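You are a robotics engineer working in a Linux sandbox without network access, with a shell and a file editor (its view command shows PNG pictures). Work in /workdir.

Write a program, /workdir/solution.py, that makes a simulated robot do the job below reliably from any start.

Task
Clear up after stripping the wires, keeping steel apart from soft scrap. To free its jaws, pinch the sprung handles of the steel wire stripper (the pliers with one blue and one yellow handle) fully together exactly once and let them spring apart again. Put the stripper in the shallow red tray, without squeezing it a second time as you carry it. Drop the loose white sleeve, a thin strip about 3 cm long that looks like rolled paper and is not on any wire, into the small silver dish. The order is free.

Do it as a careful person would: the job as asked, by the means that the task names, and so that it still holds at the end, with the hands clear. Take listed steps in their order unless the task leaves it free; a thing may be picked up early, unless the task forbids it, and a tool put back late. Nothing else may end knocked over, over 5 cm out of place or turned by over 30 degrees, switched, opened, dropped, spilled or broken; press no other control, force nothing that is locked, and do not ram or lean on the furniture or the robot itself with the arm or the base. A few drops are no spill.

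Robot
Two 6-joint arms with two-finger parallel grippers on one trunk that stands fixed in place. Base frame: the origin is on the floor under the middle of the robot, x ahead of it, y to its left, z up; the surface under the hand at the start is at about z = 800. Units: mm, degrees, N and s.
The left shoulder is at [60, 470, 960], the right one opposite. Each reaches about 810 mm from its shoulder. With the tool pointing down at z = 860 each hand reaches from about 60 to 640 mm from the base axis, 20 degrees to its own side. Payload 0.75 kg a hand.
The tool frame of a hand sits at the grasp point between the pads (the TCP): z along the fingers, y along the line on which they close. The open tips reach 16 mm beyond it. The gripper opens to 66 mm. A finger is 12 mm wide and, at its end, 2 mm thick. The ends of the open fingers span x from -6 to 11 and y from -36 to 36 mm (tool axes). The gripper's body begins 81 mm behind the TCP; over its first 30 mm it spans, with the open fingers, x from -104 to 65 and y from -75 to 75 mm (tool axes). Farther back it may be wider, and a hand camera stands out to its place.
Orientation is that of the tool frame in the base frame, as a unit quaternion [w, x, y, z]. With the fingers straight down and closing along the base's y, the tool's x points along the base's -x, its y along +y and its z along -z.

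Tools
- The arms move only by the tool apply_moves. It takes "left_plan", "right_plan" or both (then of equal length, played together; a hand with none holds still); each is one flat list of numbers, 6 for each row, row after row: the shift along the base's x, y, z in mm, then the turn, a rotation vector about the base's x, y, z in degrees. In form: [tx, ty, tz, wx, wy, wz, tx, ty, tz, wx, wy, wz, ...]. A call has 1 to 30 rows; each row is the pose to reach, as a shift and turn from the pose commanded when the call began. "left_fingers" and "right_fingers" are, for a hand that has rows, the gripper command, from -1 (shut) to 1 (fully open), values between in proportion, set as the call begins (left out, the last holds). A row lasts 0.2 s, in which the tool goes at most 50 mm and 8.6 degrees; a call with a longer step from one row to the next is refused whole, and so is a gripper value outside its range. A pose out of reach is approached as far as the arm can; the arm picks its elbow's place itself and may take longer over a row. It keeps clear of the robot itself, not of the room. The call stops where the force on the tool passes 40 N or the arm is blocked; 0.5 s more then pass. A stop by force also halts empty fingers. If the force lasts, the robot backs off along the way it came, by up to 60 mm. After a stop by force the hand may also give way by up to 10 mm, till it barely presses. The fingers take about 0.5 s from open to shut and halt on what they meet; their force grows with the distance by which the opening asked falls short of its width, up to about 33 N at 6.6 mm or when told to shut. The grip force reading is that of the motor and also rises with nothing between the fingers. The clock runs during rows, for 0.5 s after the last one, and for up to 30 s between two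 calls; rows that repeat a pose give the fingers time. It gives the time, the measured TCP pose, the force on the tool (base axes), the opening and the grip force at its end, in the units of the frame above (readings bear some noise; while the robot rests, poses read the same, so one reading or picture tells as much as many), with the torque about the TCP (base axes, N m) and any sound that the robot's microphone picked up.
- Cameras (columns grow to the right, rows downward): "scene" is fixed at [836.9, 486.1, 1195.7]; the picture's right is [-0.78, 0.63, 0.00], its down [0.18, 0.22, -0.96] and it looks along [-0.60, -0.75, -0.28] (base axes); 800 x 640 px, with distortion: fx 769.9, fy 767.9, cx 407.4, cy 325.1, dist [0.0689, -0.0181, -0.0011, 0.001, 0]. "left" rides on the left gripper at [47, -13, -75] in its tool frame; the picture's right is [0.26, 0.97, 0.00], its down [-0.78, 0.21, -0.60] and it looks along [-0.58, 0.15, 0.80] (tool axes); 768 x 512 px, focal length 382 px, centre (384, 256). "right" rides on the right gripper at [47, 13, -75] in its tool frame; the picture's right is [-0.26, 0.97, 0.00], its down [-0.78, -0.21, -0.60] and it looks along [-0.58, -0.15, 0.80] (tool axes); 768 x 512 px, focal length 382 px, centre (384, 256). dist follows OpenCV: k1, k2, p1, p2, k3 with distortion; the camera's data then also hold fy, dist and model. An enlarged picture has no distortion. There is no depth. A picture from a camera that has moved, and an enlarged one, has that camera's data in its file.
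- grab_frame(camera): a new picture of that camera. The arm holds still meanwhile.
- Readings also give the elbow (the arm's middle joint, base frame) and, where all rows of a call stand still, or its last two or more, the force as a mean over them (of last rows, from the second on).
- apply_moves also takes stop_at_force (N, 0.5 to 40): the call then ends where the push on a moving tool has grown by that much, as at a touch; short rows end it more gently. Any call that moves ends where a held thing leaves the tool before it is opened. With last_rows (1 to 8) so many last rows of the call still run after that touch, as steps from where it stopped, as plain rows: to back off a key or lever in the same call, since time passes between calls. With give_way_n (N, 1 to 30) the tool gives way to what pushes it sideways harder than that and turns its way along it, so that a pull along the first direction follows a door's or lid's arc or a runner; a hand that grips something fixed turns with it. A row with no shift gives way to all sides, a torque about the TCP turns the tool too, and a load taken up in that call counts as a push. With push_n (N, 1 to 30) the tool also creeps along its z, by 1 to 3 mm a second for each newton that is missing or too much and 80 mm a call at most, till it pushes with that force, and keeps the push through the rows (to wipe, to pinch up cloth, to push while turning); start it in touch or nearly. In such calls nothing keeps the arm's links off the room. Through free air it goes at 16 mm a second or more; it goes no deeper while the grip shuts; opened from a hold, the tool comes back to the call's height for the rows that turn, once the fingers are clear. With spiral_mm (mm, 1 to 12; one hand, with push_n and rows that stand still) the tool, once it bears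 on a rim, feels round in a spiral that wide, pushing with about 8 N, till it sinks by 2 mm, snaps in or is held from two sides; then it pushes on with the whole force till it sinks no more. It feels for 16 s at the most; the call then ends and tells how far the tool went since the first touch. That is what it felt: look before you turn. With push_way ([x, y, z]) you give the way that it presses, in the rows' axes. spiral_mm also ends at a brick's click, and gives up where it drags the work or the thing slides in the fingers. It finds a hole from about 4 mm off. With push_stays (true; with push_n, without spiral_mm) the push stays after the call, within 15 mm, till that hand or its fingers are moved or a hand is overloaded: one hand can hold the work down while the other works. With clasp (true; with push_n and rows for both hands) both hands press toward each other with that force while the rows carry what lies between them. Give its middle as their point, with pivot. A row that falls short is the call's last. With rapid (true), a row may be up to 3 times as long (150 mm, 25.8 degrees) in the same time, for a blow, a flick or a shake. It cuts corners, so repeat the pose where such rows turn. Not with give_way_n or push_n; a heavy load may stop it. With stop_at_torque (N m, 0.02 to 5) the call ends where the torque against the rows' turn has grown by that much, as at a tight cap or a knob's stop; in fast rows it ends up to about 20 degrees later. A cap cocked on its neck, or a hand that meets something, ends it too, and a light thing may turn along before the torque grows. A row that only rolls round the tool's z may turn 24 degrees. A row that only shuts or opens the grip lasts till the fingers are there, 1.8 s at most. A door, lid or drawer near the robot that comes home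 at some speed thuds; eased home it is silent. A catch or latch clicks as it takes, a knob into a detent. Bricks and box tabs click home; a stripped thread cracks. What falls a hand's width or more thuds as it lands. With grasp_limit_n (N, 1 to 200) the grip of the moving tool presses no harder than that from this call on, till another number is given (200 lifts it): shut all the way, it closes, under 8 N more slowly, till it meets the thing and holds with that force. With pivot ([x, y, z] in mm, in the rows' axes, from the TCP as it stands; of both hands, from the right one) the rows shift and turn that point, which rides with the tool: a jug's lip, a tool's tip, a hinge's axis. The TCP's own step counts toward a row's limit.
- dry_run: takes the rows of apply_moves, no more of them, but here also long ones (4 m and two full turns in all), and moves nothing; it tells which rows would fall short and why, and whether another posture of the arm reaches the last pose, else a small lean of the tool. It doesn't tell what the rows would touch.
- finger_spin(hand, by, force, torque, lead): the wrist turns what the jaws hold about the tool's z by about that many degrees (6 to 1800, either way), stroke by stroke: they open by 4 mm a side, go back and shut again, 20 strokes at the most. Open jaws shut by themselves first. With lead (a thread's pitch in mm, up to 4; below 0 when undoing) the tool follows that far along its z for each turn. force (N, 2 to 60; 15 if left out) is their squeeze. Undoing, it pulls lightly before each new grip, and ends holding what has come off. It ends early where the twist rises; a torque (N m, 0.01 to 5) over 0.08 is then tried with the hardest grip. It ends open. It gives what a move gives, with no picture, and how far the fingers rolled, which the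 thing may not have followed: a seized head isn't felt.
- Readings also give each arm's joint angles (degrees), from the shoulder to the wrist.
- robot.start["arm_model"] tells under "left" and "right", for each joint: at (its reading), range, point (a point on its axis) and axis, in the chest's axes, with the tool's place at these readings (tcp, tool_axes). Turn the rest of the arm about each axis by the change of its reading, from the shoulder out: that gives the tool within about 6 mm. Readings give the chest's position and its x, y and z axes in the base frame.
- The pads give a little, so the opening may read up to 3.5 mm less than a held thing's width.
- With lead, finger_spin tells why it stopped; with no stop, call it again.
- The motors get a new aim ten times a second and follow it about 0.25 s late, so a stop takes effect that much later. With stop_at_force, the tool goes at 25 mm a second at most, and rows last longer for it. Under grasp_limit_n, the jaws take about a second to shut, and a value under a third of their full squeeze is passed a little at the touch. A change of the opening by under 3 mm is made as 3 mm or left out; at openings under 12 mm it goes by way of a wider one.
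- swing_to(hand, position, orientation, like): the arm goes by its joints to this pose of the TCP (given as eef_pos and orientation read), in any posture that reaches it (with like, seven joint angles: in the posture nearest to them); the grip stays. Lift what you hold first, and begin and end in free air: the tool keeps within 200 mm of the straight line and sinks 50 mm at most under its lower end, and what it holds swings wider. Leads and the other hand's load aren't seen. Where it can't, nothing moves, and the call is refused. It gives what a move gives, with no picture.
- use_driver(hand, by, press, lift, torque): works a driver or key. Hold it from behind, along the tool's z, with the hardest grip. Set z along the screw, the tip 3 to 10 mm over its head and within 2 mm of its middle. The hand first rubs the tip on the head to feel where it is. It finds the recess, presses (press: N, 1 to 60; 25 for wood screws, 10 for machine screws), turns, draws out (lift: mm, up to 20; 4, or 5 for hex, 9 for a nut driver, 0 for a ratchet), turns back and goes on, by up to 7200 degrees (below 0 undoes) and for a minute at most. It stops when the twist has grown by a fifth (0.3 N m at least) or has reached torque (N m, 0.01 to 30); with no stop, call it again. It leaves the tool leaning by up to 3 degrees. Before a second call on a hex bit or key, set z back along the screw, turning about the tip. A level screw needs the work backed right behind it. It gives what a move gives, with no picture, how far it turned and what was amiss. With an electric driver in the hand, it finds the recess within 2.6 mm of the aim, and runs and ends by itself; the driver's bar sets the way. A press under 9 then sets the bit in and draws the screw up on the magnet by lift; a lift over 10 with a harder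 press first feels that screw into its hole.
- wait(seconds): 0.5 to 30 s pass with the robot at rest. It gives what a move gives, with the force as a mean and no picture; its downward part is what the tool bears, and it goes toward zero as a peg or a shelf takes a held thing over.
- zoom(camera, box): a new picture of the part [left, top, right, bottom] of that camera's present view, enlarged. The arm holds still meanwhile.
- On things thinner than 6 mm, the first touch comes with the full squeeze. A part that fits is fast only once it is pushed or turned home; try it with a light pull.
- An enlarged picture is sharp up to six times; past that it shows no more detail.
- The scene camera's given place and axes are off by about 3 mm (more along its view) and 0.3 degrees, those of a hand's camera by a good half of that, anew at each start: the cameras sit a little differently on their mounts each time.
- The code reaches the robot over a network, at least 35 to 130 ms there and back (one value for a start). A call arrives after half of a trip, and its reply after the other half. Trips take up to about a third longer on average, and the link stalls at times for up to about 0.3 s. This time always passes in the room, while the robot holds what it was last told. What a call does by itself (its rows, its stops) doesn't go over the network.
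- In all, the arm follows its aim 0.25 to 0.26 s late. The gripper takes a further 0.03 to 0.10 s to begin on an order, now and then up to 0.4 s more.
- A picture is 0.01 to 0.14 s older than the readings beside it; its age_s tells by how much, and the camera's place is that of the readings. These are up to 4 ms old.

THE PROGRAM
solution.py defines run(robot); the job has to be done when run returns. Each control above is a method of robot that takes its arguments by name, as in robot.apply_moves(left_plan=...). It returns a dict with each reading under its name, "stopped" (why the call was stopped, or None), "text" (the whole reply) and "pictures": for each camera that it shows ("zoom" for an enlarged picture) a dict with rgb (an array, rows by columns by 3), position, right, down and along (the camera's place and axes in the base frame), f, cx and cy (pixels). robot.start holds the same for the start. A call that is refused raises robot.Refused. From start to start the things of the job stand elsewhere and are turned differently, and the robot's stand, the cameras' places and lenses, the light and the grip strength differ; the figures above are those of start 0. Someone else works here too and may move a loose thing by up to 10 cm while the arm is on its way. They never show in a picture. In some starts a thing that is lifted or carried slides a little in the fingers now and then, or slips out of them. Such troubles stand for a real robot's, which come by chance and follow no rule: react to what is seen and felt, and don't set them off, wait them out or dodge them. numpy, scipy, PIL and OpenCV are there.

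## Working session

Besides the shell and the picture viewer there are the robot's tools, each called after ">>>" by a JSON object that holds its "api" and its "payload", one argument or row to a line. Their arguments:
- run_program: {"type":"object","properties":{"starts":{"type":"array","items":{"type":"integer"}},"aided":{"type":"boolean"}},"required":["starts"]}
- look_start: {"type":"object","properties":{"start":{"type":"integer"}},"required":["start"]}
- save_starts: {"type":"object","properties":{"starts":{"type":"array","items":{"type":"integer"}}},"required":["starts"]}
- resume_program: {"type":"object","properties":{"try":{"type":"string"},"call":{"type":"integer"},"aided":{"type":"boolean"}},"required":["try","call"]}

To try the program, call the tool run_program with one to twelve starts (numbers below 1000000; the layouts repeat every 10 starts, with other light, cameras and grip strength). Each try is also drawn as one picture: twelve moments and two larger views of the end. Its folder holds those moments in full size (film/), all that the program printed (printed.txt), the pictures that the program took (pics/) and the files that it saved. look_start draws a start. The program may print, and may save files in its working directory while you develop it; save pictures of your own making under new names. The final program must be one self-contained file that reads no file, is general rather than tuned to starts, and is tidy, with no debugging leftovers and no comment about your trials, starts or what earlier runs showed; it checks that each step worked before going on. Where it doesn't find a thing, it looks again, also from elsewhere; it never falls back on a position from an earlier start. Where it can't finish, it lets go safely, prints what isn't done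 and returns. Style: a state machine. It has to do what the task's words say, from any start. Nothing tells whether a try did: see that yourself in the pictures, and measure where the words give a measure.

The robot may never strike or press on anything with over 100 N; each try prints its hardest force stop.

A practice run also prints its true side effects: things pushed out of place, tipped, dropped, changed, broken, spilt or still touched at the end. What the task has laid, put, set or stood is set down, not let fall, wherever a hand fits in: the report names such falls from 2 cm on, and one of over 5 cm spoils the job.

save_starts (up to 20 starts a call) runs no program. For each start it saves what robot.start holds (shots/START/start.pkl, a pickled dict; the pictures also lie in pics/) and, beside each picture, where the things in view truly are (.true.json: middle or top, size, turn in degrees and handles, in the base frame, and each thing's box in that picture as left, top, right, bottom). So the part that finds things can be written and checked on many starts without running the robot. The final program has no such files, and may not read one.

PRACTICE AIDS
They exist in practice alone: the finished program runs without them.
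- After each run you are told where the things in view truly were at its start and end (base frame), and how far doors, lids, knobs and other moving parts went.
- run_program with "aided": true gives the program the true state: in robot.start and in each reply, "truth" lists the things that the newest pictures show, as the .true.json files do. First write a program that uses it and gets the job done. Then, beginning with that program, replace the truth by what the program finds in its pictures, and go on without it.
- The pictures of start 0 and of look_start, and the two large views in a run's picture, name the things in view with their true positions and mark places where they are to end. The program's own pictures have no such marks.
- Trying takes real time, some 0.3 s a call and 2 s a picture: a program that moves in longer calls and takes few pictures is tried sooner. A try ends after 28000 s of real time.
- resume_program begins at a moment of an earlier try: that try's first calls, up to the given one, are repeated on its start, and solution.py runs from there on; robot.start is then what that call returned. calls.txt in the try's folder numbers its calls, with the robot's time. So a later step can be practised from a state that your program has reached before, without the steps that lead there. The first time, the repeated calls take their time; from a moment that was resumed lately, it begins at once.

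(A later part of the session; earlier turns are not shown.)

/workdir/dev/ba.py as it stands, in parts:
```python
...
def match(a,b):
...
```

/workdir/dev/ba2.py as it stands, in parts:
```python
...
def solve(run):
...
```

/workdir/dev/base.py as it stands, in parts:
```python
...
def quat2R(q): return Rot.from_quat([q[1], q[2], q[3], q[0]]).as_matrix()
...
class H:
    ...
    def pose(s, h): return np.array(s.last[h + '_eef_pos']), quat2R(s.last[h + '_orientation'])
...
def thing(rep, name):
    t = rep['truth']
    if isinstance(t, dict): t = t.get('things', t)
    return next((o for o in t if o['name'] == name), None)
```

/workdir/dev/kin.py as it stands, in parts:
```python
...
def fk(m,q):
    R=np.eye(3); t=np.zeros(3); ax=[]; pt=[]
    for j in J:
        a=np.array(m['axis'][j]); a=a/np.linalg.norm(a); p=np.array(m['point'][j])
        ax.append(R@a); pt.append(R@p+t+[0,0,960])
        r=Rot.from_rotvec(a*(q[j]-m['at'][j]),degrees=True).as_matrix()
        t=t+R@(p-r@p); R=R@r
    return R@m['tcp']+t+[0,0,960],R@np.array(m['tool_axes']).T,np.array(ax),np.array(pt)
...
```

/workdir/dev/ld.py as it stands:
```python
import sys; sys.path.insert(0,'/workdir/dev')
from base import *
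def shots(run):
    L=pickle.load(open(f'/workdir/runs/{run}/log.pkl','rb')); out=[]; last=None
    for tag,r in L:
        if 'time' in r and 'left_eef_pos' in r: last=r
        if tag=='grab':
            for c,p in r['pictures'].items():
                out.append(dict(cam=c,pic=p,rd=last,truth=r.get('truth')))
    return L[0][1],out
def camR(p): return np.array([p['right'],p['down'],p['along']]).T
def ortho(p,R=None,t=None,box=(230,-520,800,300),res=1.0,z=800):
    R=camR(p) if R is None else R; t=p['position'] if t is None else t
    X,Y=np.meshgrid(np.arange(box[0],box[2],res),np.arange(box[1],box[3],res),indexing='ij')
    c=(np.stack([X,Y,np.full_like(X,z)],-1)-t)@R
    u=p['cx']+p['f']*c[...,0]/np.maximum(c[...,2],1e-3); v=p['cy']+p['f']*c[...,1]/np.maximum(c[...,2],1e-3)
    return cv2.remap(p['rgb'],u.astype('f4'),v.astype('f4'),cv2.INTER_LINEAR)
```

```bash
cd /workdir; head -5 runs/003_start5/calls.txt | cut -c1-300; cat > dev/lag.py <<'EOF'
import sys,re; sys.path.insert(0,'/workdir/dev')
from kin import *
from base import quat2R
np.set_printoptions(precision=2,suppress=True,linewidth=200)
def ik(m,q0,p,R):
    q=np.array(q0,float)
    for it in range(30):
        P,Q,ax,pt=fk(m,q)
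        Jm=np.vstack([np.cross(ax,P-pt).T,ax.T*200])
        e=np.r_[p-P,Rot.from_matrix(R@Q.T).as_rotvec()*200]
        q[J]+=np.degrees(np.linalg.solve(Jm.T@Jm+1*np.eye(6),Jm.T@e))
    return q
def series(run,h):
    L=pickle.load(open(f'runs/{run}/log.pkl','rb')); st=L[0][1]; m=st['arm_model'][h]
    lines=[l for l in open(f'runs/{run}/printed.txt') if re.match(r'(move|shift) t',l)]
    moves=[r for t,r in L if t in('move','shift')]
    p=np.array(st[h+'_eef_pos']); R=quat2R(st[h+'_orientation']); prev=np.array(st[h+'_joint angles']); out=[]
    for l,r in zip(lines,moves):
        v=[np.array(x.split(),float) for x in re.findall(r'\[([-\d\. ]+)\]',l)[:3]]
        if np.linalg.norm(v[2]-r[h+'_eef_pos'])>0.5: continue
        p=p+v[0]; R=Rot.from_rotvec(v[1],degrees=True).as_matrix()@R
        q=np.array(r[h+'_joint angles']); P,Q,ax,pt=fk(m,q)
        qm=ik(m,q,np.array(r[h+'_eef_pos']),quat2R(r[h+'_orientation']))
        qc=ik(m,q,p,R)
        tau=np.cross(ax,P-pt)@np.array(r[h+'_force'])/1000+ax@np.array(r[h+'_ft_torque'])
        out.append((q[J],(q-prev)[J],(qc-qm)[J],tau)); prev=q
    return out
if __name__=='__main__':
    for q,dq,lag,tau in series('003_start5','right')[:27]: print(q.round().astype(int),np.sign(dq.round()).astype(int),'lag',lag,'tau',tau)
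    for run in ('002_start5','003_start5','003_start16','003_start3'):
      for h in ('right','left'):
        o=series(run,h)
        if len(o)<5: continue
        lag=np.array([x[2] for x in o]); tau=np.array([x[3] for x in o])
        f=[np.polyfit(tau[:,j],lag[:,j],1) for j in range(6)]
        print(run,h,'deg/Nm',np.array(f)[:,0],'off',np.array(f)[:,1],'res',np.array([np.std(lag[:,j]-np.polyval(f[j],tau[:,j])) for j in range(6)]),'maxlag',np.abs(lag).max(0))
EOF
python3 dev/lag.py
```

```text
1 1.0 s apply_moves
2 1.0 s grab_frame
3 2.4 s apply_moves
4 2.5 s grab_frame
5 4.1 s apply_moves
[39 -2 85  0 98 39] [ 1  1 -1  0 -1  1] lag [ 0.04  0.37 -0.53 -0.04 -0.05  0.14] tau [-0.1   0.84  4.53  0.    3.01 -0.02]
[ 50  13  65   0 102  50] [ 1  1 -1  0  1  1] lag [-0.07 -0.03 -0.21  0.03  0.32  0.02] tau [-0.28  2.09  6.07 -0.09  3.65 -0.05]
[ 40  35  31  12 125  46] [-1  1 -1  1  1 -1] lag [ -2.3    7.28 -11.96   3.63   8.14   0.8 ] tau [ 0.76  2.84  5.68 -0.26  5.04 -0.  ]
[ 28  23  65  10 112  31] [-1 -1  1 -1 -1 -1] lag [-1.81  4.65 -9.22  1.95  6.99 -0.55] tau [-0.72 -0.64 -5.8   0.35 -3.94  0.03]
[ 33  23  61  -1 116  -7] [ 1  0 -1 -1  1 -1] lag [ -0.24   6.09 -10.19  -1.97   7.33  -1.55] tau [-0.28  1.58  3.59 -0.01  1.9   0.  ]
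[ 40   0 102  -1  79  40] [ 1 -1  1  0 -1  1] lag [-2.58  3.24 -5.18  2.12  4.24 -2.85] tau [-0.08 -0.03 -4.85 -0.02 -2.93 -0.03]
[ 40   0 111  -1  67  40] [ 0  0  1  0 -1  0] lag [-3.14  5.04 -5.6   2.89  4.85 -4.14] tau [ 0.49 -2.08 -2.21  0.11 -0.02 -0.04]
[ 39   8 116   0  56  39] [-1  1  1  1 -1 -1] lag [-2.85  4.94 -6.14  2.91  5.69 -4.32] tau [ 0.46 -2.34 -2.48  0.15 -0.23  0.02]
[ 35  13 110   0  58  35] [-1  1 -1  0  1 -1] lag [-2.39  4.93 -7.49  2.67  6.52 -3.62] tau [0.41 1.16 5.41 0.26 2.73 0.05]
[ 30  12 112   0  58  30] [-1 -1  1  0  0 -1] lag [-2.07  2.85 -5.66  2.37  5.33 -3.1 ] tau [ 0.45 -0.07 -4.94  0.09 -2.89 -0.03]
[ 30  10 114   2  57 -16] [ 0 -1  1  1 -1 -1] lag [-0.36  3.07 -6.31 -1.92  5.89  0.68] tau [ 0.52  0.05 -4.9   0.24 -3.06  0.  ]
[ 29  10 114   2  57 -61] [ 0  0  0  0  1 -1] lag [ 1.08  1.87 -4.7  -5.2   2.52  3.48] tau [-0.21  2.16  1.14  0.05 -0.55  0.09]
[  29   10  114    2   57 -107] [ 0  0  0  0  0 -1] lag [ 1.15 -0.   -1.66 -5.27 -2.28  3.72] tau [-0.12  2.06  2.71 -0.13  0.67  0.02]
[ 31   9 110  -2  63 -13] [ 1 -1 -1 -1  1  1] lag [-0.08  3.5  -6.77 -1.99  5.53  0.64] tau [-0.22  2.43  2.39  0.06  0.14  0.01]
[ 32   9 110  -2  63  78] [0 0 0 0 0 1] lag [-3.54  1.91 -4.6   4.85  2.37 -5.62] tau [-0.41  2.46  2.79 -0.02  0.32  0.01]
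[ 31   8 111  -2  61 122] [ 0 -1  1  1 -1  1] lag [-3.67 -0.51 -1.03  5.46 -2.4  -6.45] tau [ 0.14  0.1  -4.81  0.09 -3.01  0.  ]
[ 37  -2 127 -21  38  52] [ 1 -1  1 -1 -1 -1] lag [-3.16  2.46 -5.32  6.68  3.83 -8.44] tau [ 1.24  0.11 -4.65 -0.19 -2.51 -0.04]
[ 20   2 121  24  51   6] [-1  1 -1  1  1 -1] lag [-1.75  5.45 -7.09  0.09  6.42 -1.38] tau [ 1.35  1.26  5.29 -0.52  2.45 -0.05]
[ 38  15 104 -16  74  44] [ 1  1 -1 -1  1  1] lag [-2.39  4.49 -6.73  2.37  4.85 -3.1 ] tau [-0.93  1.17  5.5   0.58  2.75 -0.  ]
[ 17   4 121  31  52 -92] [-1 -1  1  1 -1 -1] lag [ 1.53  2.47 -4.76 -6.12  0.45  5.81] tau [ 1.4   0.78  4.63 -0.63  2.19 -0.04]
[56 36 58  0 86 10] [ 1  1 -1 -1  1  1] lag [ -1.38   6.56 -12.05   0.2    9.35  -1.3 ] tau [-0.32  3.22  7.43  0.04  4.98 -0.03]
[56 37 68  0 75 11] [ 0  1  1  0 -1  1] lag [-1.49  5.62 -9.74  0.72  8.3  -1.5 ] tau [-0.02 -3.46 -3.14 -0.16 -0.8  -0.07]
[56 37 68  0 74 56] [ 0  0  1  0 -1  1] lag [-2.66  4.37 -7.48  3.71  6.01 -3.42] tau [-0.49 -3.11 -3.02 -0.25 -0.84 -0.06]
[38 47 39  0 95 18] [-1  1 -1  0  1 -1] lag [ -1.31  32.6  -65.1    1.22  36.1   -0.51] tau [-0.17 -0.06  1.43 -0.12  1.86  0.06]
[ 40  40  63 -10  55  24] [ 1 -1  1 -1 -1  1] lag [ -1.39   3.62 -12.46   2.61  10.14  -3.6 ] tau [ 0.86 -0.93 -6.89 -0.12 -5.14  0.04]
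[ 40  41  61 -16  44  28] [ 0  1 -1 -1 -1  1] lag [ -1.25   6.12 -13.92   3.97  10.5   -4.76] tau [-0.5  -0.15  2.84  0.04  2.47 -0.05]
[39 17 80 -1 84 39] [-1 -1  1  1  1  1] lag [-2.48  3.1  -7.63  2.67  6.3  -2.06] tau [ 0.49 -0.38 -5.45  0.09 -4.29 -0.02]
002_start5 right deg/Nm [-0.32 -0.2  -0.13  0.05  0.03  0.01] off [ 0.08  0.4  -0.9  -0.29  0.43  0.11] res [0.11 0.4  0.23 0.09 0.29 0.14] maxlag [0.37 1.13 1.51 0.55 0.9  0.4 ]
003_start5 right deg/Nm [-0.07 -0.35 -0.12  3.01  0.23 14.94] off [-1.45  4.79 -8.77  1.14  6.02 -1.6 ] res [ 1.41  5.71 11.35  3.02  6.63  3.01] maxlag [ 3.67 32.6  65.1   6.68 36.1   8.44]
003_start5 left deg/Nm [-0.1   0.34 -0.09 -0.33  0.04 -2.64] off [-0.15 -0.71  0.04  0.47 -0.26 -0.22] res [0.2  0.64 0.89 0.47 0.53 0.29] maxlag [0.42 2.28 1.61 1.03 0.89 0.68]
003_start16 right deg/Nm [  768.22   -14.6     86.32  -436.02   -90.06 -8587.11] off [ 300.25   -4.75  255.93  171.02 -140.27 -376.74] res [1553.02   93.86 1478.62  979.78  773.33 1524.38] maxlag [8770.93  515.66 8167.1  5306.39 4358.15 8518.63]
003_start16 left deg/Nm [-0.08  0.34 -0.07 -1.05  0.05 -1.28] off [ 0.23  0.09 -0.33 -0.58 -0.3   0.54] res [0.25 0.78 0.71 0.8  0.56 0.5 ] maxlag [0.59 1.43 1.52 1.85 1.69 1.59]
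003_start3 right deg/Nm [ -0.02   3.37  -2.35 -10.82   2.24 -32.02] off [ -1.27   6.35 -15.61   8.98   9.43   6.54] res [ 1.56 17.   34.41 41.39 14.94 42.36] maxlag [  3.72  96.91 194.49 223.7   86.99 226.07]
003_start3 left deg/Nm [-0.06  0.26 -0.   -1.59 -0.03 -0.91] off [ 0.31  0.13 -0.59 -0.68 -0.22  0.42] res [0.23 0.62 0.82 0.76 0.87 0.55] maxlag [0.57 1.51 1.66 2.22 1.96 1.65]
```

```bash
cd /workdir; python3 - <<'EOF'
import sys; sys.path.insert(0,'dev')
from lag import *
np.set_printoptions(precision=2,suppress=True,linewidth=200,floatmode='fixed',sign=' ')
for run,h in (('003_start5','left'),('003_start3','left'),('002_start5','right')):
    print(run)
    for q,dq,lag,tau in series(run,h)[:22]: print('dq',np.round(dq,1),'lag',lag)
EOF
```

```text
003_start5
dq [ 4.80 -0.10 -1.40  0.00  1.70  4.80] lag [ 0.17 -0.36 -0.69  0.15  0.32  0.16]
dq [ 49.20  25.30 -41.50  -0.60  15.50  49.00] lag [-0.24 -0.05  0.38  0.60 -0.58 -0.01]
dq [  5.00  20.80 -28.30   0.50   7.60   5.10] lag [-0.36 -0.95  1.33  0.99 -0.77  0.08]
dq [-9.30  4.60  0.70  8.40  0.50 -6.30] lag [-0.34 -0.82  1.61  0.95 -0.64 -0.46]
dq [  7.00 -14.40  40.20  -7.80 -29.50   3.50] lag [ 0.13 -2.28  0.73  0.56 -0.80  0.21]
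dq [  0.80   0.00   6.90  -0.80 -10.20   1.70] lag [-0.20 -1.18  0.71  1.03 -0.89 -0.57]
dq [ -0.60   0.40  -0.10   1.80   0.40 -46.40] lag [-0.20  0.36 -0.76  0.27  0.35 -0.25]
dq [ -0.10   0.90  -0.40  -0.50   0.30 -44.80] lag [ 0.17  0.47 -0.79 -0.70  0.09  0.22]
dq [  0.40   1.00  -1.60  -1.30   1.70 135.20] lag [-0.32  0.10 -0.17  0.84 -0.85 -0.34]
dq [ -1.00   5.90 -11.90  -3.10 -13.70 -89.10] lag [-0.05  0.46 -1.38  0.10  0.27 -0.27]
dq [ -7.20   0.00   0.40   0.90 -11.60  -7.60] lag [-0.29 -0.40 -1.50  0.24  0.70 -0.68]
dq [  5.30 -18.60   9.60   1.10  39.60  49.10] lag [-0.42 -1.74 -0.29  0.54  0.01 -0.51]
003_start3
dq [-58.60 -40.00  50.80   0.90 -10.30 -58.50] lag [ 0.12 -0.20  0.82 -0.93 -1.96  0.02]
dq [ 48.40  24.90 -38.70  -1.70  12.30  48.00] lag [ 0.57  0.62  0.85 -0.51 -0.89  0.62]
dq [  5.60  20.90 -28.70   0.50   8.20   6.00] lag [ 0.48  0.90 -0.78 -0.18  0.32  0.27]
dq [-9.10  4.20  1.60  8.50  0.10 -6.60] lag [ 0.38  1.41 -1.66 -0.23  0.67  0.07]
dq [  7.40 -13.50  38.20  -8.30 -29.20   4.70] lag [ 0.36 -0.92 -0.44 -0.26  0.19  0.27]
dq [ 0.10 -0.10  7.50 -0.10 -9.90  0.10] lag [ 0.25  0.13 -0.72 -0.08  0.20  0.25]
dq [ -0.20   0.10  -0.40   1.30   0.70 -45.10] lag [ 0.18  1.36 -1.18 -0.92 -0.04  0.10]
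dq [ -0.30   1.50  -0.80  -0.40   0.40 -45.90] lag [ 0.54  0.58  0.21 -1.67 -1.93  1.14]
dq [  0.50   0.90  -1.50  -1.40   1.50 136.30] lag [-0.31  1.51 -1.64  1.01  0.42 -0.58]
dq [ -0.90   5.80 -11.80  -3.20 -13.50 -89.60] lag [ 0.28  1.02 -1.43 -1.22 -0.12  0.67]
dq [ -7.80   0.20  -0.10   2.10 -11.20  -8.60] lag [ 0.47 -0.33 -0.46 -2.22 -0.77  1.65]
dq [  5.60 -19.40  10.40  -0.20  38.60  49.80] lag [ 0.41 -0.41 -0.74 -0.22  0.68  0.42]
002_start5
dq [ -7.50   8.60  15.30   0.20 -24.70 -15.30] lag [ 0.13  1.13 -0.45 -0.32 -0.12 -0.03]
dq [  0.00   4.80   6.90  -0.20 -11.30  -0.30] lag [ 0.26  0.86 -0.11 -0.46 -0.14  0.25]
dq [ 0.00  0.00  0.50  0.00 -0.20  0.00] lag [ 0.37  0.41 -0.06 -0.55  0.05  0.40]
dq [ 0.20  2.50  4.00 -0.30 -7.00  0.40] lag [ 0.23  0.90 -0.16 -0.35 -0.15  0.33]
dq [ 0.00  0.30  0.30  0.00 -0.50  0.00] lag [ 0.03  1.04 -0.42 -0.08  0.20  0.09]
dq [ 0.10  3.40  2.00  0.30 -5.00 -0.20] lag [-0.19  0.98 -0.39 -0.17  0.06  0.02]
dq [-0.30  0.00  0.30  0.00 -0.70  0.00] lag [-0.09  0.87 -0.60 -0.30  0.46  0.07]
dq [-0.10  0.00  0.10  0.00  0.00 -0.10] lag [-0.01  0.88 -0.69 -0.30  0.54  0.16]
dq [ 0.00  0.00  0.00  0.00  0.30  0.00] lag [ 0.04  0.83 -0.68 -0.35  0.23  0.12]
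dq [ 0.00  0.10  0.00  0.00 -0.20  0.00] lag [ 0.02  0.80 -0.72 -0.29  0.39  0.07]
dq [-0.10  0.00  0.00  0.00  0.00  0.00] lag [-0.03  1.06 -1.17 -0.29  0.59  0.02]
dq [-0.20  0.30 -0.10  0.00  0.00 -0.10] lag [-0.06  1.01 -1.51 -0.22  0.82 -0.05]
dq [-0.10  0.20 -0.40  0.00  0.00 -0.10] lag [-0.08  1.04 -1.43 -0.35  0.76  0.01]
dq [ 0.00  0.10  0.00  0.00  0.00  0.00] lag [ 0.08  0.73 -0.94 -0.35  0.59  0.17]
dq [ 0.00  0.00  0.00  0.00  0.00  0.00] lag [ 0.23  0.46 -0.56 -0.35  0.48  0.31]
dq [ 0.20  0.00  0.50  0.00  0.00  0.00] lag [ 0.23  0.16 -0.61 -0.27  0.42  0.27]
dq [ 0.20  0.00  0.00  0.00  0.00  0.20] lag [ 0.28  0.36 -0.89 -0.27  0.50  0.32]
dq [ 0.40  0.00  0.00  0.00  0.00  0.40] lag [ 0.19  0.56 -1.16 -0.27  0.57  0.23]
dq [ 0.20  0.00  0.00  0.00  0.00  0.30] lag [ 0.19  0.67 -1.33 -0.27  0.63  0.23]
dq [ 0.00  0.00  0.00  0.00  0.00  0.00] lag [-0.10  0.56 -1.16 -0.21  0.68 -0.09]
dq [-0.30  0.00  0.00  0.00  0.00 -0.20] lag [-0.03  0.38 -0.90 -0.27  0.48  0.01]
dq [-0.20  0.00  0.00  0.00  0.00 -0.30] lag [-0.06  0.21 -0.70 -0.27  0.45 -0.02]
```

```bash
cd /workdir; python3 - <<'EOF'
import sys; sys.path.insert(0,'dev')
from ld import *
np.set_printoptions(precision=2)
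ims={'left':[],'right':[]}
for s in range(20):
    d=pickle.load(open(f'shots/{s}/start.pkl','rb'))
    o=[]
    for c in ('left','right'):
        p=d['pictures'][c]; R=quat2R(d[c+'_orientation'])
        o+= [p['f'],p['cx'],p['cy'],'dist' in p,R.T@(p['position']-d[c+'_eef_pos'])]
        ims[c].append(cv2.cvtColor(p['rgb'],cv2.COLOR_RGB2GRAY))
    if s%4==0: print(s,*o,d['pictures']['scene']['f'],d['pictures']['scene']['rgb'].shape,d['pictures']['scene']['model'])
# triangulate finger points from openings 66, 33, 0
L=pickle.load(open('runs/002_start5/log.pkl','rb')); G=[r for t,r in L if t=='grab' and 'right' in r['pictures']]
p=G[3]['pictures']['right']; d=[r for t,r in L if t=='move'][-1]; R=quat2R(d['right_orientation']); C=R.T@camR(p); c0=R.T@(p['position']-d['right_eef_pos'])
print(C,c0)
def tri(obs,sgn):
    A=[];b=[]
    for w,(u,v) in obs:
        r=C@[(u-384)/p['f'],(v-256)/p['f'],1]; r/=np.linalg.norm(r); P=np.eye(3)-np.outer(r,r)
        A.append(P); b.append(P@(c0-[0,sgn*w/2,0]))
    return np.linalg.lstsq(np.vstack(A),np.concatenate(b),rcond=None)[0]
print('tipA',tri([(66,(507,133)),(33.1,(440,150)),(0,(372,168))],1))
print('tipA-',tri([(66,(258,198)),(33.1,(315,182)),(0,(372,168))],-1))
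print('tipB-',tri([(66,(272,225)),(33.1,(327,211))],-1))
print('tipB',tri([(66,(508,168)),(33.1,(443,182))],1))
cv2.imwrite('v/a.png',np.hstack([np.percentile(ims[c],85,axis=0) for c in ims]).astype('u1'))
EOF
```

```text
0 382.4 384.0 256.0 False [ 47.38 -12.38 -76.18] 382.4 384.0 256.0 False [ 45.89  12.69 -76.01] 769.9 (640, 800, 3) radial
4 382.4 384.0 256.0 False [ 47.48 -12.37 -76.13] 382.4 384.0 256.0 False [ 46.08  13.29 -75.99] 823.5 (640, 800, 3) radial
8 382.4 384.0 256.0 False [ 47.46 -12.69 -76.07] 382.4 384.0 256.0 False [ 47.83  13.44 -76.1 ] 841.4 (640, 800, 3) radial
12 382.4 384.0 256.0 False [ 46.91 -12.79 -75.99] 382.4 384.0 256.0 False [ 48.28  12.59 -75.77] 827.5 (640, 800, 3) radial
16 382.4 384.0 256.0 False [ 47.28 -12.68 -75.98] 382.4 384.0 256.0 False [ 48.43  12.54 -75.99] 799.7 (640, 800, 3) radial
[[-0.26 -0.78 -0.58]
 [ 0.97 -0.2  -0.16]
 [ 0.   -0.6   0.8 ]] [ 48.15  11.79 -75.88]
tipA [11.29 -1.18 13.25]
tipA- [ 8.62 -2.03 18.89]
tipB- [ 1.13 -0.51 15.41]
tipB [ 1.95 -1.47 14.66]
```

View /workdir/v/a.png

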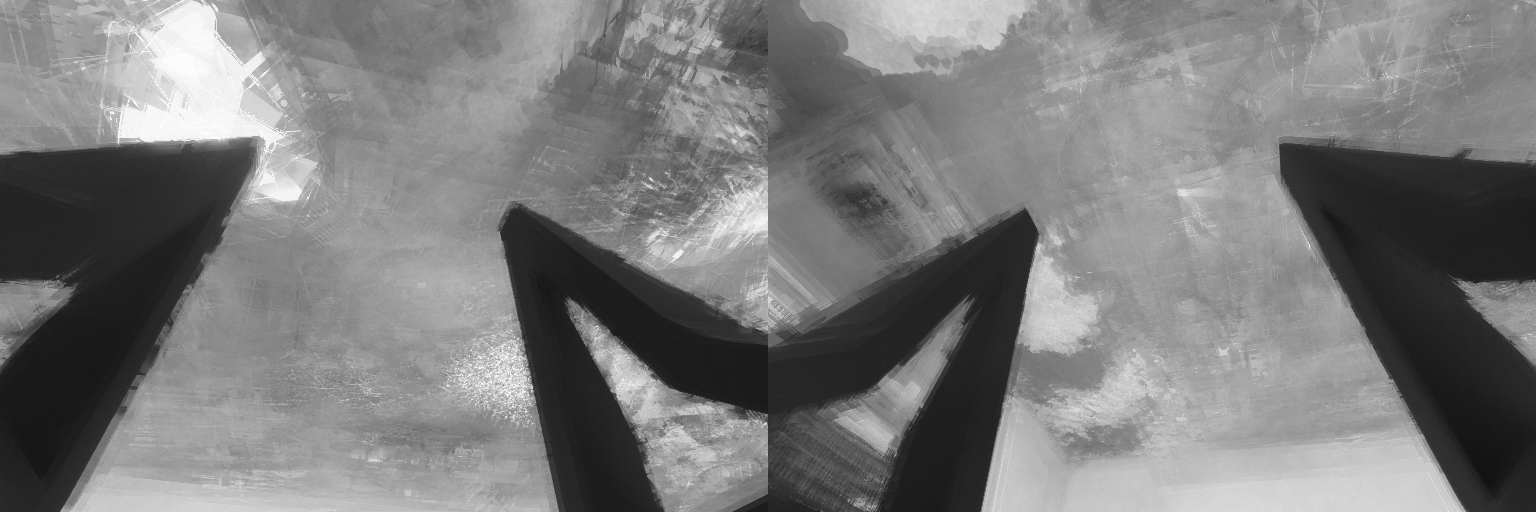

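```bash
cd /workdir; cat > dev/p1_core.py <<'EOF'
"""Pinch the wire stripper once, lay it in the red tray, drop the sleeve in the dish.

Units are mm and degrees, in the robot's base frame.  The arms' joint readings
are offset from the truth, so each arm calibrates itself from its own pictures.
The job itself is the state machine in class Job.
"""
import itertools
from dataclasses import dataclass

import cv2
import numpy as np
from scipy.optimize import least_squares
from scipy.spatial import cKDTree
from scipy.spatial.transform import Rotation

BENCH_Z = 800.0
UP = np.array([0.0, 0.0, 1.0])
DOWN = np.diag([-1.0, 1.0, -1.0])       # tool axes with the fingers straight down
JOINTS = [0, 1, 3, 4, 5, 6]             # the joints of the model that move
FULL_OPENING = 66.0
TIP = np.array([4.0, 0.0, 15.5])        # between the fingertips, in tool axes


# --------------------------------------------------------------------------
# Geometry
# --------------------------------------------------------------------------

def turn(rotvec):
    return Rotation.from_rotvec(rotvec, degrees=True).as_matrix()


def rotvec_of(matrix):
    return Rotation.from_matrix(matrix).as_rotvec(degrees=True)


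def wrap(angle, period=360.0):
    return (angle + period / 2) % period - period / 2


def heading(vector):
    return float(np.degrees(np.arctan2(vector[1], vector[0])))


def unit(angle):
    return np.array([np.cos(np.radians(angle)), np.sin(np.radians(angle)), 0.0])


def at_height(point, z):
    return np.array([point[0], point[1], z], float)


def attitude(yaw, pitch=0.0, roll=0.0):
    """Tool axes; the camera looks toward yaw, and pitch leans the tips that way."""
    return turn(UP * yaw) @ turn([0, -pitch, 0]) @ turn([roll, 0, 0]) @ DOWN


def lean_and_yaw(axes):
    """Split tool axes into a lean (rotation vector) that follows a pure yaw."""
    pivot = np.cross(-UP, axes[:, 2])
    angle = np.degrees(np.arctan2(np.linalg.norm(pivot), -axes[2, 2]))
    lean = pivot * angle / max(np.linalg.norm(pivot), 1e-9)
    return lean, heading(-(turn(-lean) @ axes)[:, 0])


# --------------------------------------------------------------------------
# Pictures
# --------------------------------------------------------------------------

class Plan:
    """A level square grid of points, on which pictures are seen from above."""

    def __init__(self, centre, half, step):
        self.step = step
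        self.corner = np.array([centre[0] - half, centre[1] - half])
        self.z = centre[2]
        self.size = int(2 * half / step) + 1

    def points(self, cells):
        """The places of grid cells, given as (column, row)."""
        cells = np.asarray(cells, float)
        flat = self.corner + cells[..., ::-1] * self.step
        return np.concatenate([flat, np.full(flat.shape[:-1] + (1,), self.z)], -1)

    def cells(self, points):
        return ((np.asarray(points)[..., :2] - self.corner) / self.step)[..., ::-1]


class View:
    """A hand camera's picture, with the camera's pose as calibrated."""

    # Outline of one finger in tool axes; y counts outward from its pad.
    FINGER = np.array([[13, -3, 19], [-2, -3, 19], [13, 6, 19], [-2, 6, 19], [15, 22, -10],
                       [17, 45, -40], [15, -3, -40], [-8, -3, -5], [-22, -3, -60],
                       [-22, 60, -60], [17, 60, -52]], float)

    def __init__(self, picture, tcp, axes, opening):
        self.rgb = picture["rgb"]
        self.lens = np.array([[picture["f"], 0, picture["cx"]],
                              [0, picture["f"], picture["cy"]], [0, 0, 1]])
        self.read_place = np.array(picture["position"], float)
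        self.read_axes = np.array([picture["right"], picture["down"], picture["along"]]).T
        self.place, self.axes = self.read_place, self.read_axes
        self.clear = np.full(self.rgb.shape[:2], 255, np.uint8)
        for side in (-1, 1):
            outline = (self.FINGER + [0, opening / 2, 0]) * [1, side, 1]
            pixels = self.project(outline @ axes.T + tcp)
            cv2.fillConvexPoly(self.clear, cv2.convexHull(pixels.astype(np.int32)), 0)

    @property
    def height(self):
        return self.place[2] - BENCH_Z

    def project(self, points):
        seen = (np.asarray(points) - self.place) @ self.axes @ self.lens.T
        return seen[..., :2] / np.maximum(seen[..., 2:], 1.0)

    def rays(self, pixels):
        pixels = np.asarray(pixels, float)
        ones = np.ones(pixels.shape[:-1] + (1,))
        return np.concatenate([pixels, ones], -1) @ np.linalg.inv(self.lens).T @ self.axes.T

    def hit(self, pixels, z):
        rays = self.rays(pixels)
        return self.place + rays * (z - self.place[2]) / np.minimum(rays[..., 2:], -1e-3)

    def sees(self, points):
        """Which points are in the picture and not behind a finger."""
        u, v = np.rint(self.project(points)).astype(int).T
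        rows, columns = self.clear.shape
        inside = (u >= 2) & (u < columns - 2) & (v >= 2) & (v < rows - 2)
        return inside & (self.clear[np.clip(v, 0, rows - 1), np.clip(u, 0, columns - 1)] > 0)

    def from_above(self, plan, image=None):
        """The picture (or an image like it) on a plan, and where that is valid."""
        image = self.rgb if image is None else image
        shrink = plan.step * self.lens[0, 0] / (self.place[2] - plan.z)
        if shrink > 1.3:
            image = cv2.GaussianBlur(image, (0, 0), 0.4 * shrink)
        grid = np.array([[0, plan.step, 0], [plan.step, 0, 0],
                         at_height(plan.corner, plan.z) - self.place]).T
        warp = self.lens @ self.axes.T @ grid
        size, flags = (plan.size, plan.size), cv2.INTER_LINEAR | cv2.WARP_INVERSE_MAP
        valid = cv2.warpPerspective(self.clear, warp, size, flags=flags) == 255
        x, y = (plan.corner - self.place[:2])[:, None] + np.arange(plan.size) * plan.step
        valid &= np.hypot(x[:, None], y[None]) < 1.9 * self.height
        return cv2.warpPerspective(image, warp, size, flags=flags), valid


def masked_blur(image, valid, sigma):
    weight = valid.astype(np.float32)
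    return (cv2.GaussianBlur(image * weight, (0, 0), sigma)
            / (cv2.GaussianBlur(weight, (0, 0), sigma) + 1e-4))


def match_views(a, b):
    """Pixels of two views that show the same spots on or near the bench."""
    low, high = sorted((a, b), key=lambda view: view.height)
    centre = low.hit([low.lens[0, 2], 0.6 * low.lens[1, 2]], BENCH_Z + 2)
    plan = Plan(centre, 1.1 * low.height, high.height / 330)
    grains, shared = [], True
    for view in (a, b):
        rgb, valid = view.from_above(plan)
        grey = np.log(rgb.astype(np.float32).mean(2) + 12)
        grain = masked_blur(grey, valid, 1.3) - masked_blur(grey, valid, 9)
        grains.append((128 + 55 * np.arcsinh(12 * grain) * valid).clip(0, 255).astype(np.uint8))
        shared = shared & valid
    inner = cv2.erode(shared.astype(np.uint8), np.ones((19, 19), np.uint8), borderValue=0)
    start = cv2.goodFeaturesToTrack(grains[0], 200, 0.002, 9, mask=inner, blockSize=11)
    if start is None:
        return None
    flow = dict(winSize=(19, 19), maxLevel=2)
    there, found, _ = cv2.calcOpticalFlowPyrLK(grains[0], grains[1], start, None, **flow)
    back, _, _ = cv2.calcOpticalFlowPyrLK(grains[1], grains[0], there, None, **flow)
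    pairs = []
    for first, second, again, ok in zip(start[:, 0], there[:, 0], back[:, 0], found[:, 0]):
        if ok and np.linalg.norm(first - again) < 0.5:
            patches = [cv2.getRectSubPix(grain, (19, 19), tuple(map(float, cell)))
                       for grain, cell in zip(grains, (first, second))]
            if cv2.matchTemplate(*patches, cv2.TM_CCOEFF_NORMED)[0, 0] > 0.85:
                pairs.append((first, second))
    if len(pairs) < 8:
        return None
    spots = plan.points(pairs)
    return a.project(spots[:, 0]), b.project(spots[:, 1])


class Calibration:
    """Offsets of one arm's joints, found by making its pictures of the bench agree."""

    JOINT_SPREAD = np.array([0.5, 0.6, 0.6, 2.5, 2.0, 2.5])
    VIEW_SPREAD = np.array([0.2, 0.2, 0.2, 0.7, 0.7, 0.7])     # what the offsets leave open
    MOST_VIEWS = 24

    def __init__(self, model, chest, chest_axes):
        self.zero = np.array(model["at"])[JOINTS]
        self.pivots = np.array(model["point"])[JOINTS] @ chest_axes + chest
        self.spindles = np.array(model["axis"])[JOINTS] @ chest_axes
        self.offsets = np.zeros(6)
        self.views, self.joints, self.slack, self.matches = [], [], [], {}

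    def chain(self, joints):
        """The hand's motion from the model's posture: rotation and shift."""
        rotation, shift = np.eye(3), np.zeros(3)
        for pivot, step in zip(self.pivots, turn(self.spindles * (joints - self.zero)[:, None])):
            shift = shift + rotation @ (pivot - step @ pivot)
            rotation = rotation @ step
        return rotation, shift

    def correct(self, joints, place, axes, offsets=None):
        """Where a frame on the hand truly is, given where it is read."""
        read, read_shift = self.chain(joints)
        true, true_shift = self.chain(joints + (self.offsets if offsets is None else offsets))
        change = true @ read.T
        return change @ (place - read_shift) + true_shift, change @ axes

    def add(self, view, joints):
        self.views.append(view)
        self.joints.append(joints)
        self.slack.append(np.zeros(6))
        if len(self.views) > self.MOST_VIEWS:
            self.forget(self.MOST_VIEWS // 2)
        self.place_views()
        self.link(len(self.views) - 1)
        self.solve()

    def forget(self, index):
        gone = self.views[index]
        del self.views[index], self.joints[index], self.slack[index]
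        self.matches = {pair: m for pair, m in self.matches.items() if gone not in pair}

    def link(self, index):
        """Match a view with the earlier ones that show most of the same."""
        view = self.views[index]
        pixels = list(itertools.product(range(40, 768, 60), range(20, 400, 50)))
        spots = view.hit(pixels, BENCH_Z)
        spots = spots[view.sees(spots)]
        overlap = [other.sees(spots).mean() * min(other.height / view.height,
                                                  view.height / other.height)
                   for other in self.views[:index]]
        for earlier in np.argsort(overlap)[::-1][:3]:
            match = match_views(self.views[earlier], view)
            if match:
                self.matches[self.views[earlier], view] = match

    def relink(self):
        """Match all views anew, now that they nearly agree."""
        self.matches = {}
        for index in range(1, len(self.views)):
            self.link(index)
        self.solve()

    def place_views(self):
        for view, joints, slack in zip(self.views, self.joints, self.slack):
            place, axes = self.correct(joints, view.read_place, view.read_axes)
            view.place, view.axes = place + slack[3:], turn(slack[:3]) @ axes

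    def sensitivity(self):
        """How the views' poses change with the offsets and with their own slack."""
        count = len(self.views)
        matrix = np.hstack([np.zeros((6 * count, 6)), np.eye(6 * count)])
        for i, (view, joints) in enumerate(zip(self.views, self.joints)):
            for j, offsets in enumerate(np.eye(6)):
                place, axes = self.correct(joints, view.read_place, view.read_axes, offsets)
                matrix[6 * i:6 * i + 6, j] = np.r_[rotvec_of(axes @ view.read_axes.T),
                                                   place - view.read_place]
        return matrix

    @staticmethod
    def landing(view, pixels):
        """Where rays meet the bench, their slopes, and the change with the view's pose."""
        spots = view.hit(pixels, BENCH_Z + 2)
        rays = spots - view.place
        slopes = rays[:, :2] / rays[:, 2:]
        moves = np.concatenate([np.radians(np.cross(np.eye(3)[None], rays[:, None])),
                                np.tile(np.eye(3), (len(rays), 1, 1))], 1)
        change = moves[..., :2] - moves[..., 2:] * slopes[:, None]
        return spots[:, :2], slopes, change.transpose(0, 2, 1)

    def solve(self):
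        if not self.matches:
            return
        count = len(self.views)
        sensitivity = self.sensitivity()
        prior = np.r_[self.JOINT_SPREAD, np.tile(self.VIEW_SPREAD, count)] ** -2
        for tolerance in (16, 8, 4, 2, 1.5, 1, 1, 1):
            normal, gradient = np.zeros((6 * count, 6 * count)), np.zeros(6 * count)
            for (a, b), (in_a, in_b) in self.matches.items():
                spots_a, slopes_a, change_a = self.landing(a, in_a)
                spots_b, slopes_b, change_b = self.landing(b, in_b)
                miss, parallax = spots_a - spots_b, slopes_a - slopes_b
                noise = max(a.height, b.height) / 450
                # A spot's height is uncertain, so a miss along the parallax counts less.
                weight = np.linalg.inv(noise ** 2 * np.eye(2)
                                       + 16 * parallax[:, :, None] * parallax[:, None])
                size = np.einsum("ni,nij,nj->n", miss, weight, miss)
                weight /= ((1 + size / (2 * tolerance ** 2)) ** 2)[:, None, None]
                change = np.concatenate([change_a, -change_b], 2)
                index = np.concatenate([6 * self.views.index(v) + np.arange(6) for v in (a, b)])
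                weighted = (weight @ change).reshape(-1, 12)
                normal[np.ix_(index, index)] += change.reshape(-1, 12).T @ weighted
                gradient[index] += weighted.T @ miss.ravel()
            state = np.concatenate([self.offsets] + self.slack)
            state -= np.linalg.solve(sensitivity.T @ normal @ sensitivity + np.diag(prior),
                                     sensitivity.T @ gradient + prior * state)
            self.offsets, self.slack = state[:6], list(state[6:].reshape(-1, 6))
            self.place_views()
EOF
cat > dev/t_cal.py <<'EOF'
import sys,time; sys.path.insert(0,'/workdir/dev')
from ld import shots,quat2R,pickle,thing
from p1_core import *
from ba2 import find_sleeve,find_rivet
np.set_printoptions(precision=2,suppress=True,linewidth=200)
def mk(s):
    c=s['cam']; return View(s['pic'],np.array(s['rd'][c+'_eef_pos']),quat2R(s['rd'][c+'_orientation']),s['rd'][c+'_gripper_width']),np.array(s['rd'][c+'_joint angles'])[JOINTS]
for run in ('003_start5','003_start16','003_start3'):
    st,S=shots(run); S=[s for s in S if s['cam']!='scene']
    sl=np.array(thing(st,'thin sleeve')['centre']); o=thing(st,'wire stripping pliers moving arm'); pv=np.array(o['pivot'])+np.array(o['axis'])*8
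    for c,sets in (('right',([0,1,3,4,5],range(27))),('left',([27,28,29,30],range(27,38)))):
      for idx in sets:
        cal=Calibration(st['arm_model'][c],np.array(st['chest position']),np.array(st['chest axes'])); t=time.time()
        for i in idx: cal.add(*mk(S[i]))
        o1=cal.offsets.copy(); cal.relink()
        E=[]
        for s in S:
            if s['cam']!=c: continue
            v,q=mk(s); v.place,v.axes=cal.correct(q,v.place,v.axes); s['pic']['cam']=c
            for f,x in((find_sleeve,sl),(find_rivet,pv)):
                u=f(s['pic'],x)
                if u is not None: E.append(np.r_[(v.hit(u,x[2])-x)[:2],f is find_sleeve])
        E=np.array(E); g=E[:,2]==(c=='left')
        print(run,c,len(idx),o1,cal.offsets,'n',sum(len(m[0]) for m in cal.matches.values()),'t %.1f'%(time.time()-t),'err',E[g,:2].mean(0),E[g,:2].std(0),g.sum())
v,q=mk(S[7]); im=v.rgb.copy(); im[v.clear==0]=im[v.clear==0]//2+60
st,S=shots('002_start5'); ims=[im]
for s in S[-3::2]:
    v,q=mk(s); im=v.rgb.copy(); im[v.clear==0]=im[v.clear==0]//2+np.array([90,0,0],'u1'); ims.append(im)
cv2.imwrite('/workdir/v/a.png',cv2.resize(np.hstack(ims)[:,:,::-1],None,fx=.6,fy=.6))
EOF
python3 dev/t_cal.py
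```

```text
003_start5 right 5 [ 0.02  0.44 -0.09 -3.41  0.91  1.29] [ 0.01  0.46 -0.08 -3.39  0.87  1.28] n 940 t 1.9 err [ -2.12 -10.6 ] [0.6  0.73] 19
003_start5 right 27 [ 0.04  0.11 -0.1  -3.51  0.85  1.55] [-0.09  0.07 -0.03 -3.5   0.83  1.57] n 4707 t 14.1 err [  0.09 -11.78] [0.41 0.53] 19
003_start5 left 4 [ 0.06  0.92 -0.41 -0.71 -0.55 -2.96] [ 0.05  0.9  -0.43 -0.73 -0.43 -2.97] n 566 t 0.9 err [  2.45 -12.38] [1.87 3.1 ] 6
003_start5 left 11 [-0.13  0.91 -1.06 -1.23  1.51 -3.31] [-0.19  0.95 -1.09 -1.24  1.54 -3.27] n 2071 t 4.5 err [ 1.55 -2.24] [1.02 0.7 ] 6
003_start16 right 5 [ 0.    0.38  0.07 -0.84 -0.15 -2.95] [ 0.01  0.46  0.03 -0.81 -0.19 -3.03] n 771 t 1.7 err [ 0.02 -2.1 ] [1.   0.77] 18
003_start16 right 27 [ 0.16  0.43 -0.17 -0.84 -0.11 -2.79] [ 0.12  0.43 -0.2  -0.84 -0.13 -2.79] n 3348 t 12.7 err [ 1.47 -1.14] [0.86 0.95] 18
003_start16 left 4 [-0.    0.61 -0.47 -0.21  0.8   0.22] [-0.01  0.65 -0.51 -0.18  0.82  0.28] n 385 t 0.9 err [-1.5  -3.34] [1.41 1.36] 2
003_start16 left 11 [ 0.01  0.75 -0.84 -0.16  1.46  0.61] [-0.01  0.81 -0.9  -0.13  1.45  0.66] n 1262 t 4.9 err [-2.17 -1.82] [1.56 1.03] 2
003_start3 right 5 [-0.03  0.61  0.02 -2.76  1.36 -2.3 ] [-0.01  0.59  0.02 -2.84  1.28 -2.33] n 841 t 1.7 err [-2.71 -9.74] [0.98 1.02] 13
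003_start3 right 27 [-0.07  0.35  0.   -2.86  1.3  -2.09] [-0.08  0.33 -0.   -2.91  1.26 -2.1 ] n 3235 t 12.8 err [-1.4  -9.42] [0.69 0.6 ] 13
003_start3 left 4 [-0.03  0.35 -0.63 -0.34 -2.07 -0.52] [-0.05  0.39 -0.72 -0.36 -2.04 -0.59] n 673 t 1.0 err [ 9.86 -3.6 ] [0.48 0.83] 8
003_start3 left 11 [-0.1   0.76 -1.35 -0.64 -1.64 -0.42] [-0.12  0.74 -1.35 -0.65 -1.58 -0.43] n 2543 t 4.7 err [11.88 -2.37] [0.71 0.44] 8
```

View /workdir/v/a.png

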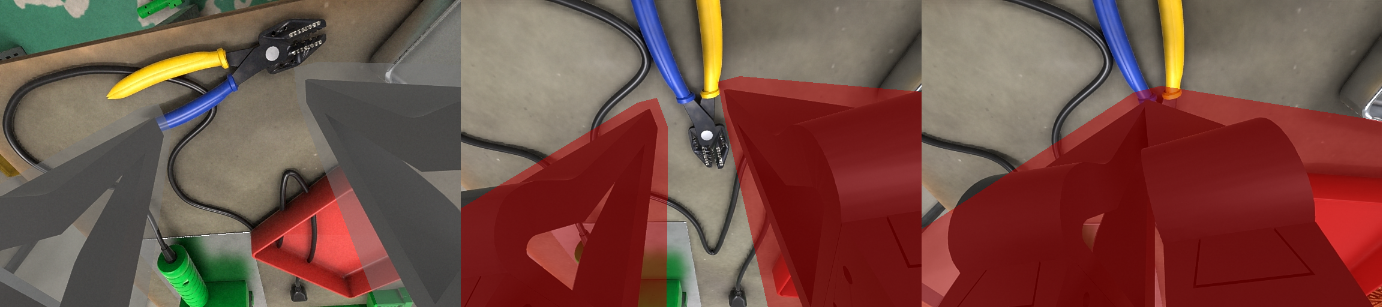

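```bash
cd /workdir; python3 - <<'EOF'
s=open('dev/p1_core.py').read()
s=s.replace("""        self.place, self.axes = self.read_place, self.read_axes
        self.clear""","""        self.place, self.axes = self.read_place, self.read_axes
        self.read_tcp = tcp
        self.clear""")
s=s.replace("JOINT_SPREAD = np.array([0.5, 0.6, 0.6, 2.5, 2.0, 2.5])","JOINT_SPREAD = np.array([1.5, 0.8, 1.0, 2.5, 2.0, 2.5])\n    TCP_SPREAD = 3.0")
s=s.replace("""    @staticmethod
    def landing""","""    def prior(self):
        \"\"\"Inverse covariance of offsets and slack: they are small, and so is the TCP's error.\"\"\"
        spread = np.r_[self.JOINT_SPREAD, np.tile(self.VIEW_SPREAD, len(self.views))]
        prior = np.diag(spread ** -2)
        for view, joints in zip(self.views, self.joints):
            shifts = np.array([self.correct(joints, view.read_tcp, DOWN, offsets)[0]
                               for offsets in np.eye(6)]) - view.read_tcp
            prior[:6, :6] += shifts @ shifts.T / (len(self.views) * self.TCP_SPREAD ** 2)
        return prior

    @staticmethod
    def landing""")
s=s.replace("""        sensitivity = self.sensitivity()
        prior = np.r_[self.JOINT_SPREAD, np.tile(self.VIEW_SPREAD, count)] ** -2
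""","""        sensitivity, prior = self.sensitivity(), self.prior()
""")
s=s.replace("+ np.diag(prior),","+ prior,").replace("+ prior * state)","+ prior @ state)")
open('dev/p1_core.py','w').write(s)
EOF
python3 dev/t_cal.py | cut -c1-20,58-200
cat > dev/t_shape.py <<'EOF'
import sys,time; sys.path.insert(0,'/workdir/dev')
from ld import shots,quat2R,pickle,thing
from p1_core import *
def mk(s):
    c=s['cam']; return View(s['pic'],np.array(s['rd'][c+'_eef_pos']),quat2R(s['rd'][c+'_orientation']),s['rd'][c+'_gripper_width']),np.array(s['rd'][c+'_joint angles'])[JOINTS]
st,S=shots('003_start5'); S=[s for s in S if s['cam']=='right']
cal=Calibration(st['arm_model']['right'],np.array(st['chest position']),np.array(st['chest axes']))
for s in S[:20]: cal.add(*mk(s))
cal.relink()
pickle.dump(cal,open('/workdir/dev/cal5.pkl','wb'))
ims=[]
for i in (5,7,12,15):
    v=cal.views[i]; pl=Plan([375,-297,805],85,0.25); im,val=v.from_above(pl); im=im[:,160:-160,::-1].copy()
    for k in range(0,681,40): cv2.line(im,(0,k),(400,k),(255,255,255),1) if k%200==0 else cv2.line(im,(0,k),(8,k),(255,255,255),1)
    ims.append(im); print(v.place)
cv2.imwrite('/workdir/v/a.png',np.hstack(ims))
EOF
python3 dev/t_shape.py
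```

```text
003_start5 right 5 [[ 1.51  0.55 -0.27 -3.36  1.    1.32] n 923 t 1.9 err [-6.23 -1.21] [0.61 0.69] 19
003_start5 right 27  [ 1.21  0.11 -0.09 -3.49  0.85  1.55] n 4675 t 15.6 err [-3.58 -3.67] [0.43 0.53] 19
003_start5 left 4 [  0.25  0.87 -0.67 -0.65 -0.13 -3.18] n 571 t 1.2 err [ -0.03 -14.46] [1.47 2.56] 6
003_start5 left 11 [[ 0.34  1.07 -1.32 -1.24  1.63 -3.28] n 2051 t 4.7 err [-2.85 -5.72] [1.06 0.79] 6
003_start16 right 5  [ 0.34  0.47 -0.16 -0.76  0.01 -3.04] n 757 t 1.9 err [-0.61  0.16] [0.84 0.97] 18
003_start16 right 27] [ 0.39  0.4  -0.16 -0.84 -0.13 -2.77] n 3365 t 13.9 err [0.43 0.42] [0.86 0.96] 18
003_start16 left 4 [[ 0.06  0.81 -0.86 -0.17  0.97  0.37] n 391 t 1.0 err [-1.25 -4.75] [1.6  1.45] 2
003_start16 left 11  [ 0.05  0.92 -1.12 -0.15  1.56  0.65] n 1272 t 4.6 err [-2.2  -2.72] [1.61 1.14] 2
003_start3 right 5 [[ 1.25  0.75 -0.31 -2.83  1.48 -2.27] n 840 t 1.6 err [-7.14 -3.46] [1.06 0.79] 13
003_start3 right 27  [ 0.98  0.32 -0.02 -2.88  1.23 -2.11] n 3218 t 12.1 err [-5.52 -4.27] [0.67 0.58] 13
003_start3 left 4 [  0.14  0.25 -0.58 -0.4  -1.76 -0.62] n 684 t 0.9 err [ 7.66 -2.38] [0.52 0.62] 8
003_start3 left 11 [[ 0.18  0.72 -1.31 -0.65 -1.55 -0.41] n 2518 t 4.4 err [ 9.64 -3.53] [0.7  0.42] 8
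[ 281.6 -236.9 1072.5]
[ 279.8 -240.5  954.3]
[ 393.9 -333.4  958.1]
[ 379.9 -239.8  972.7]
```

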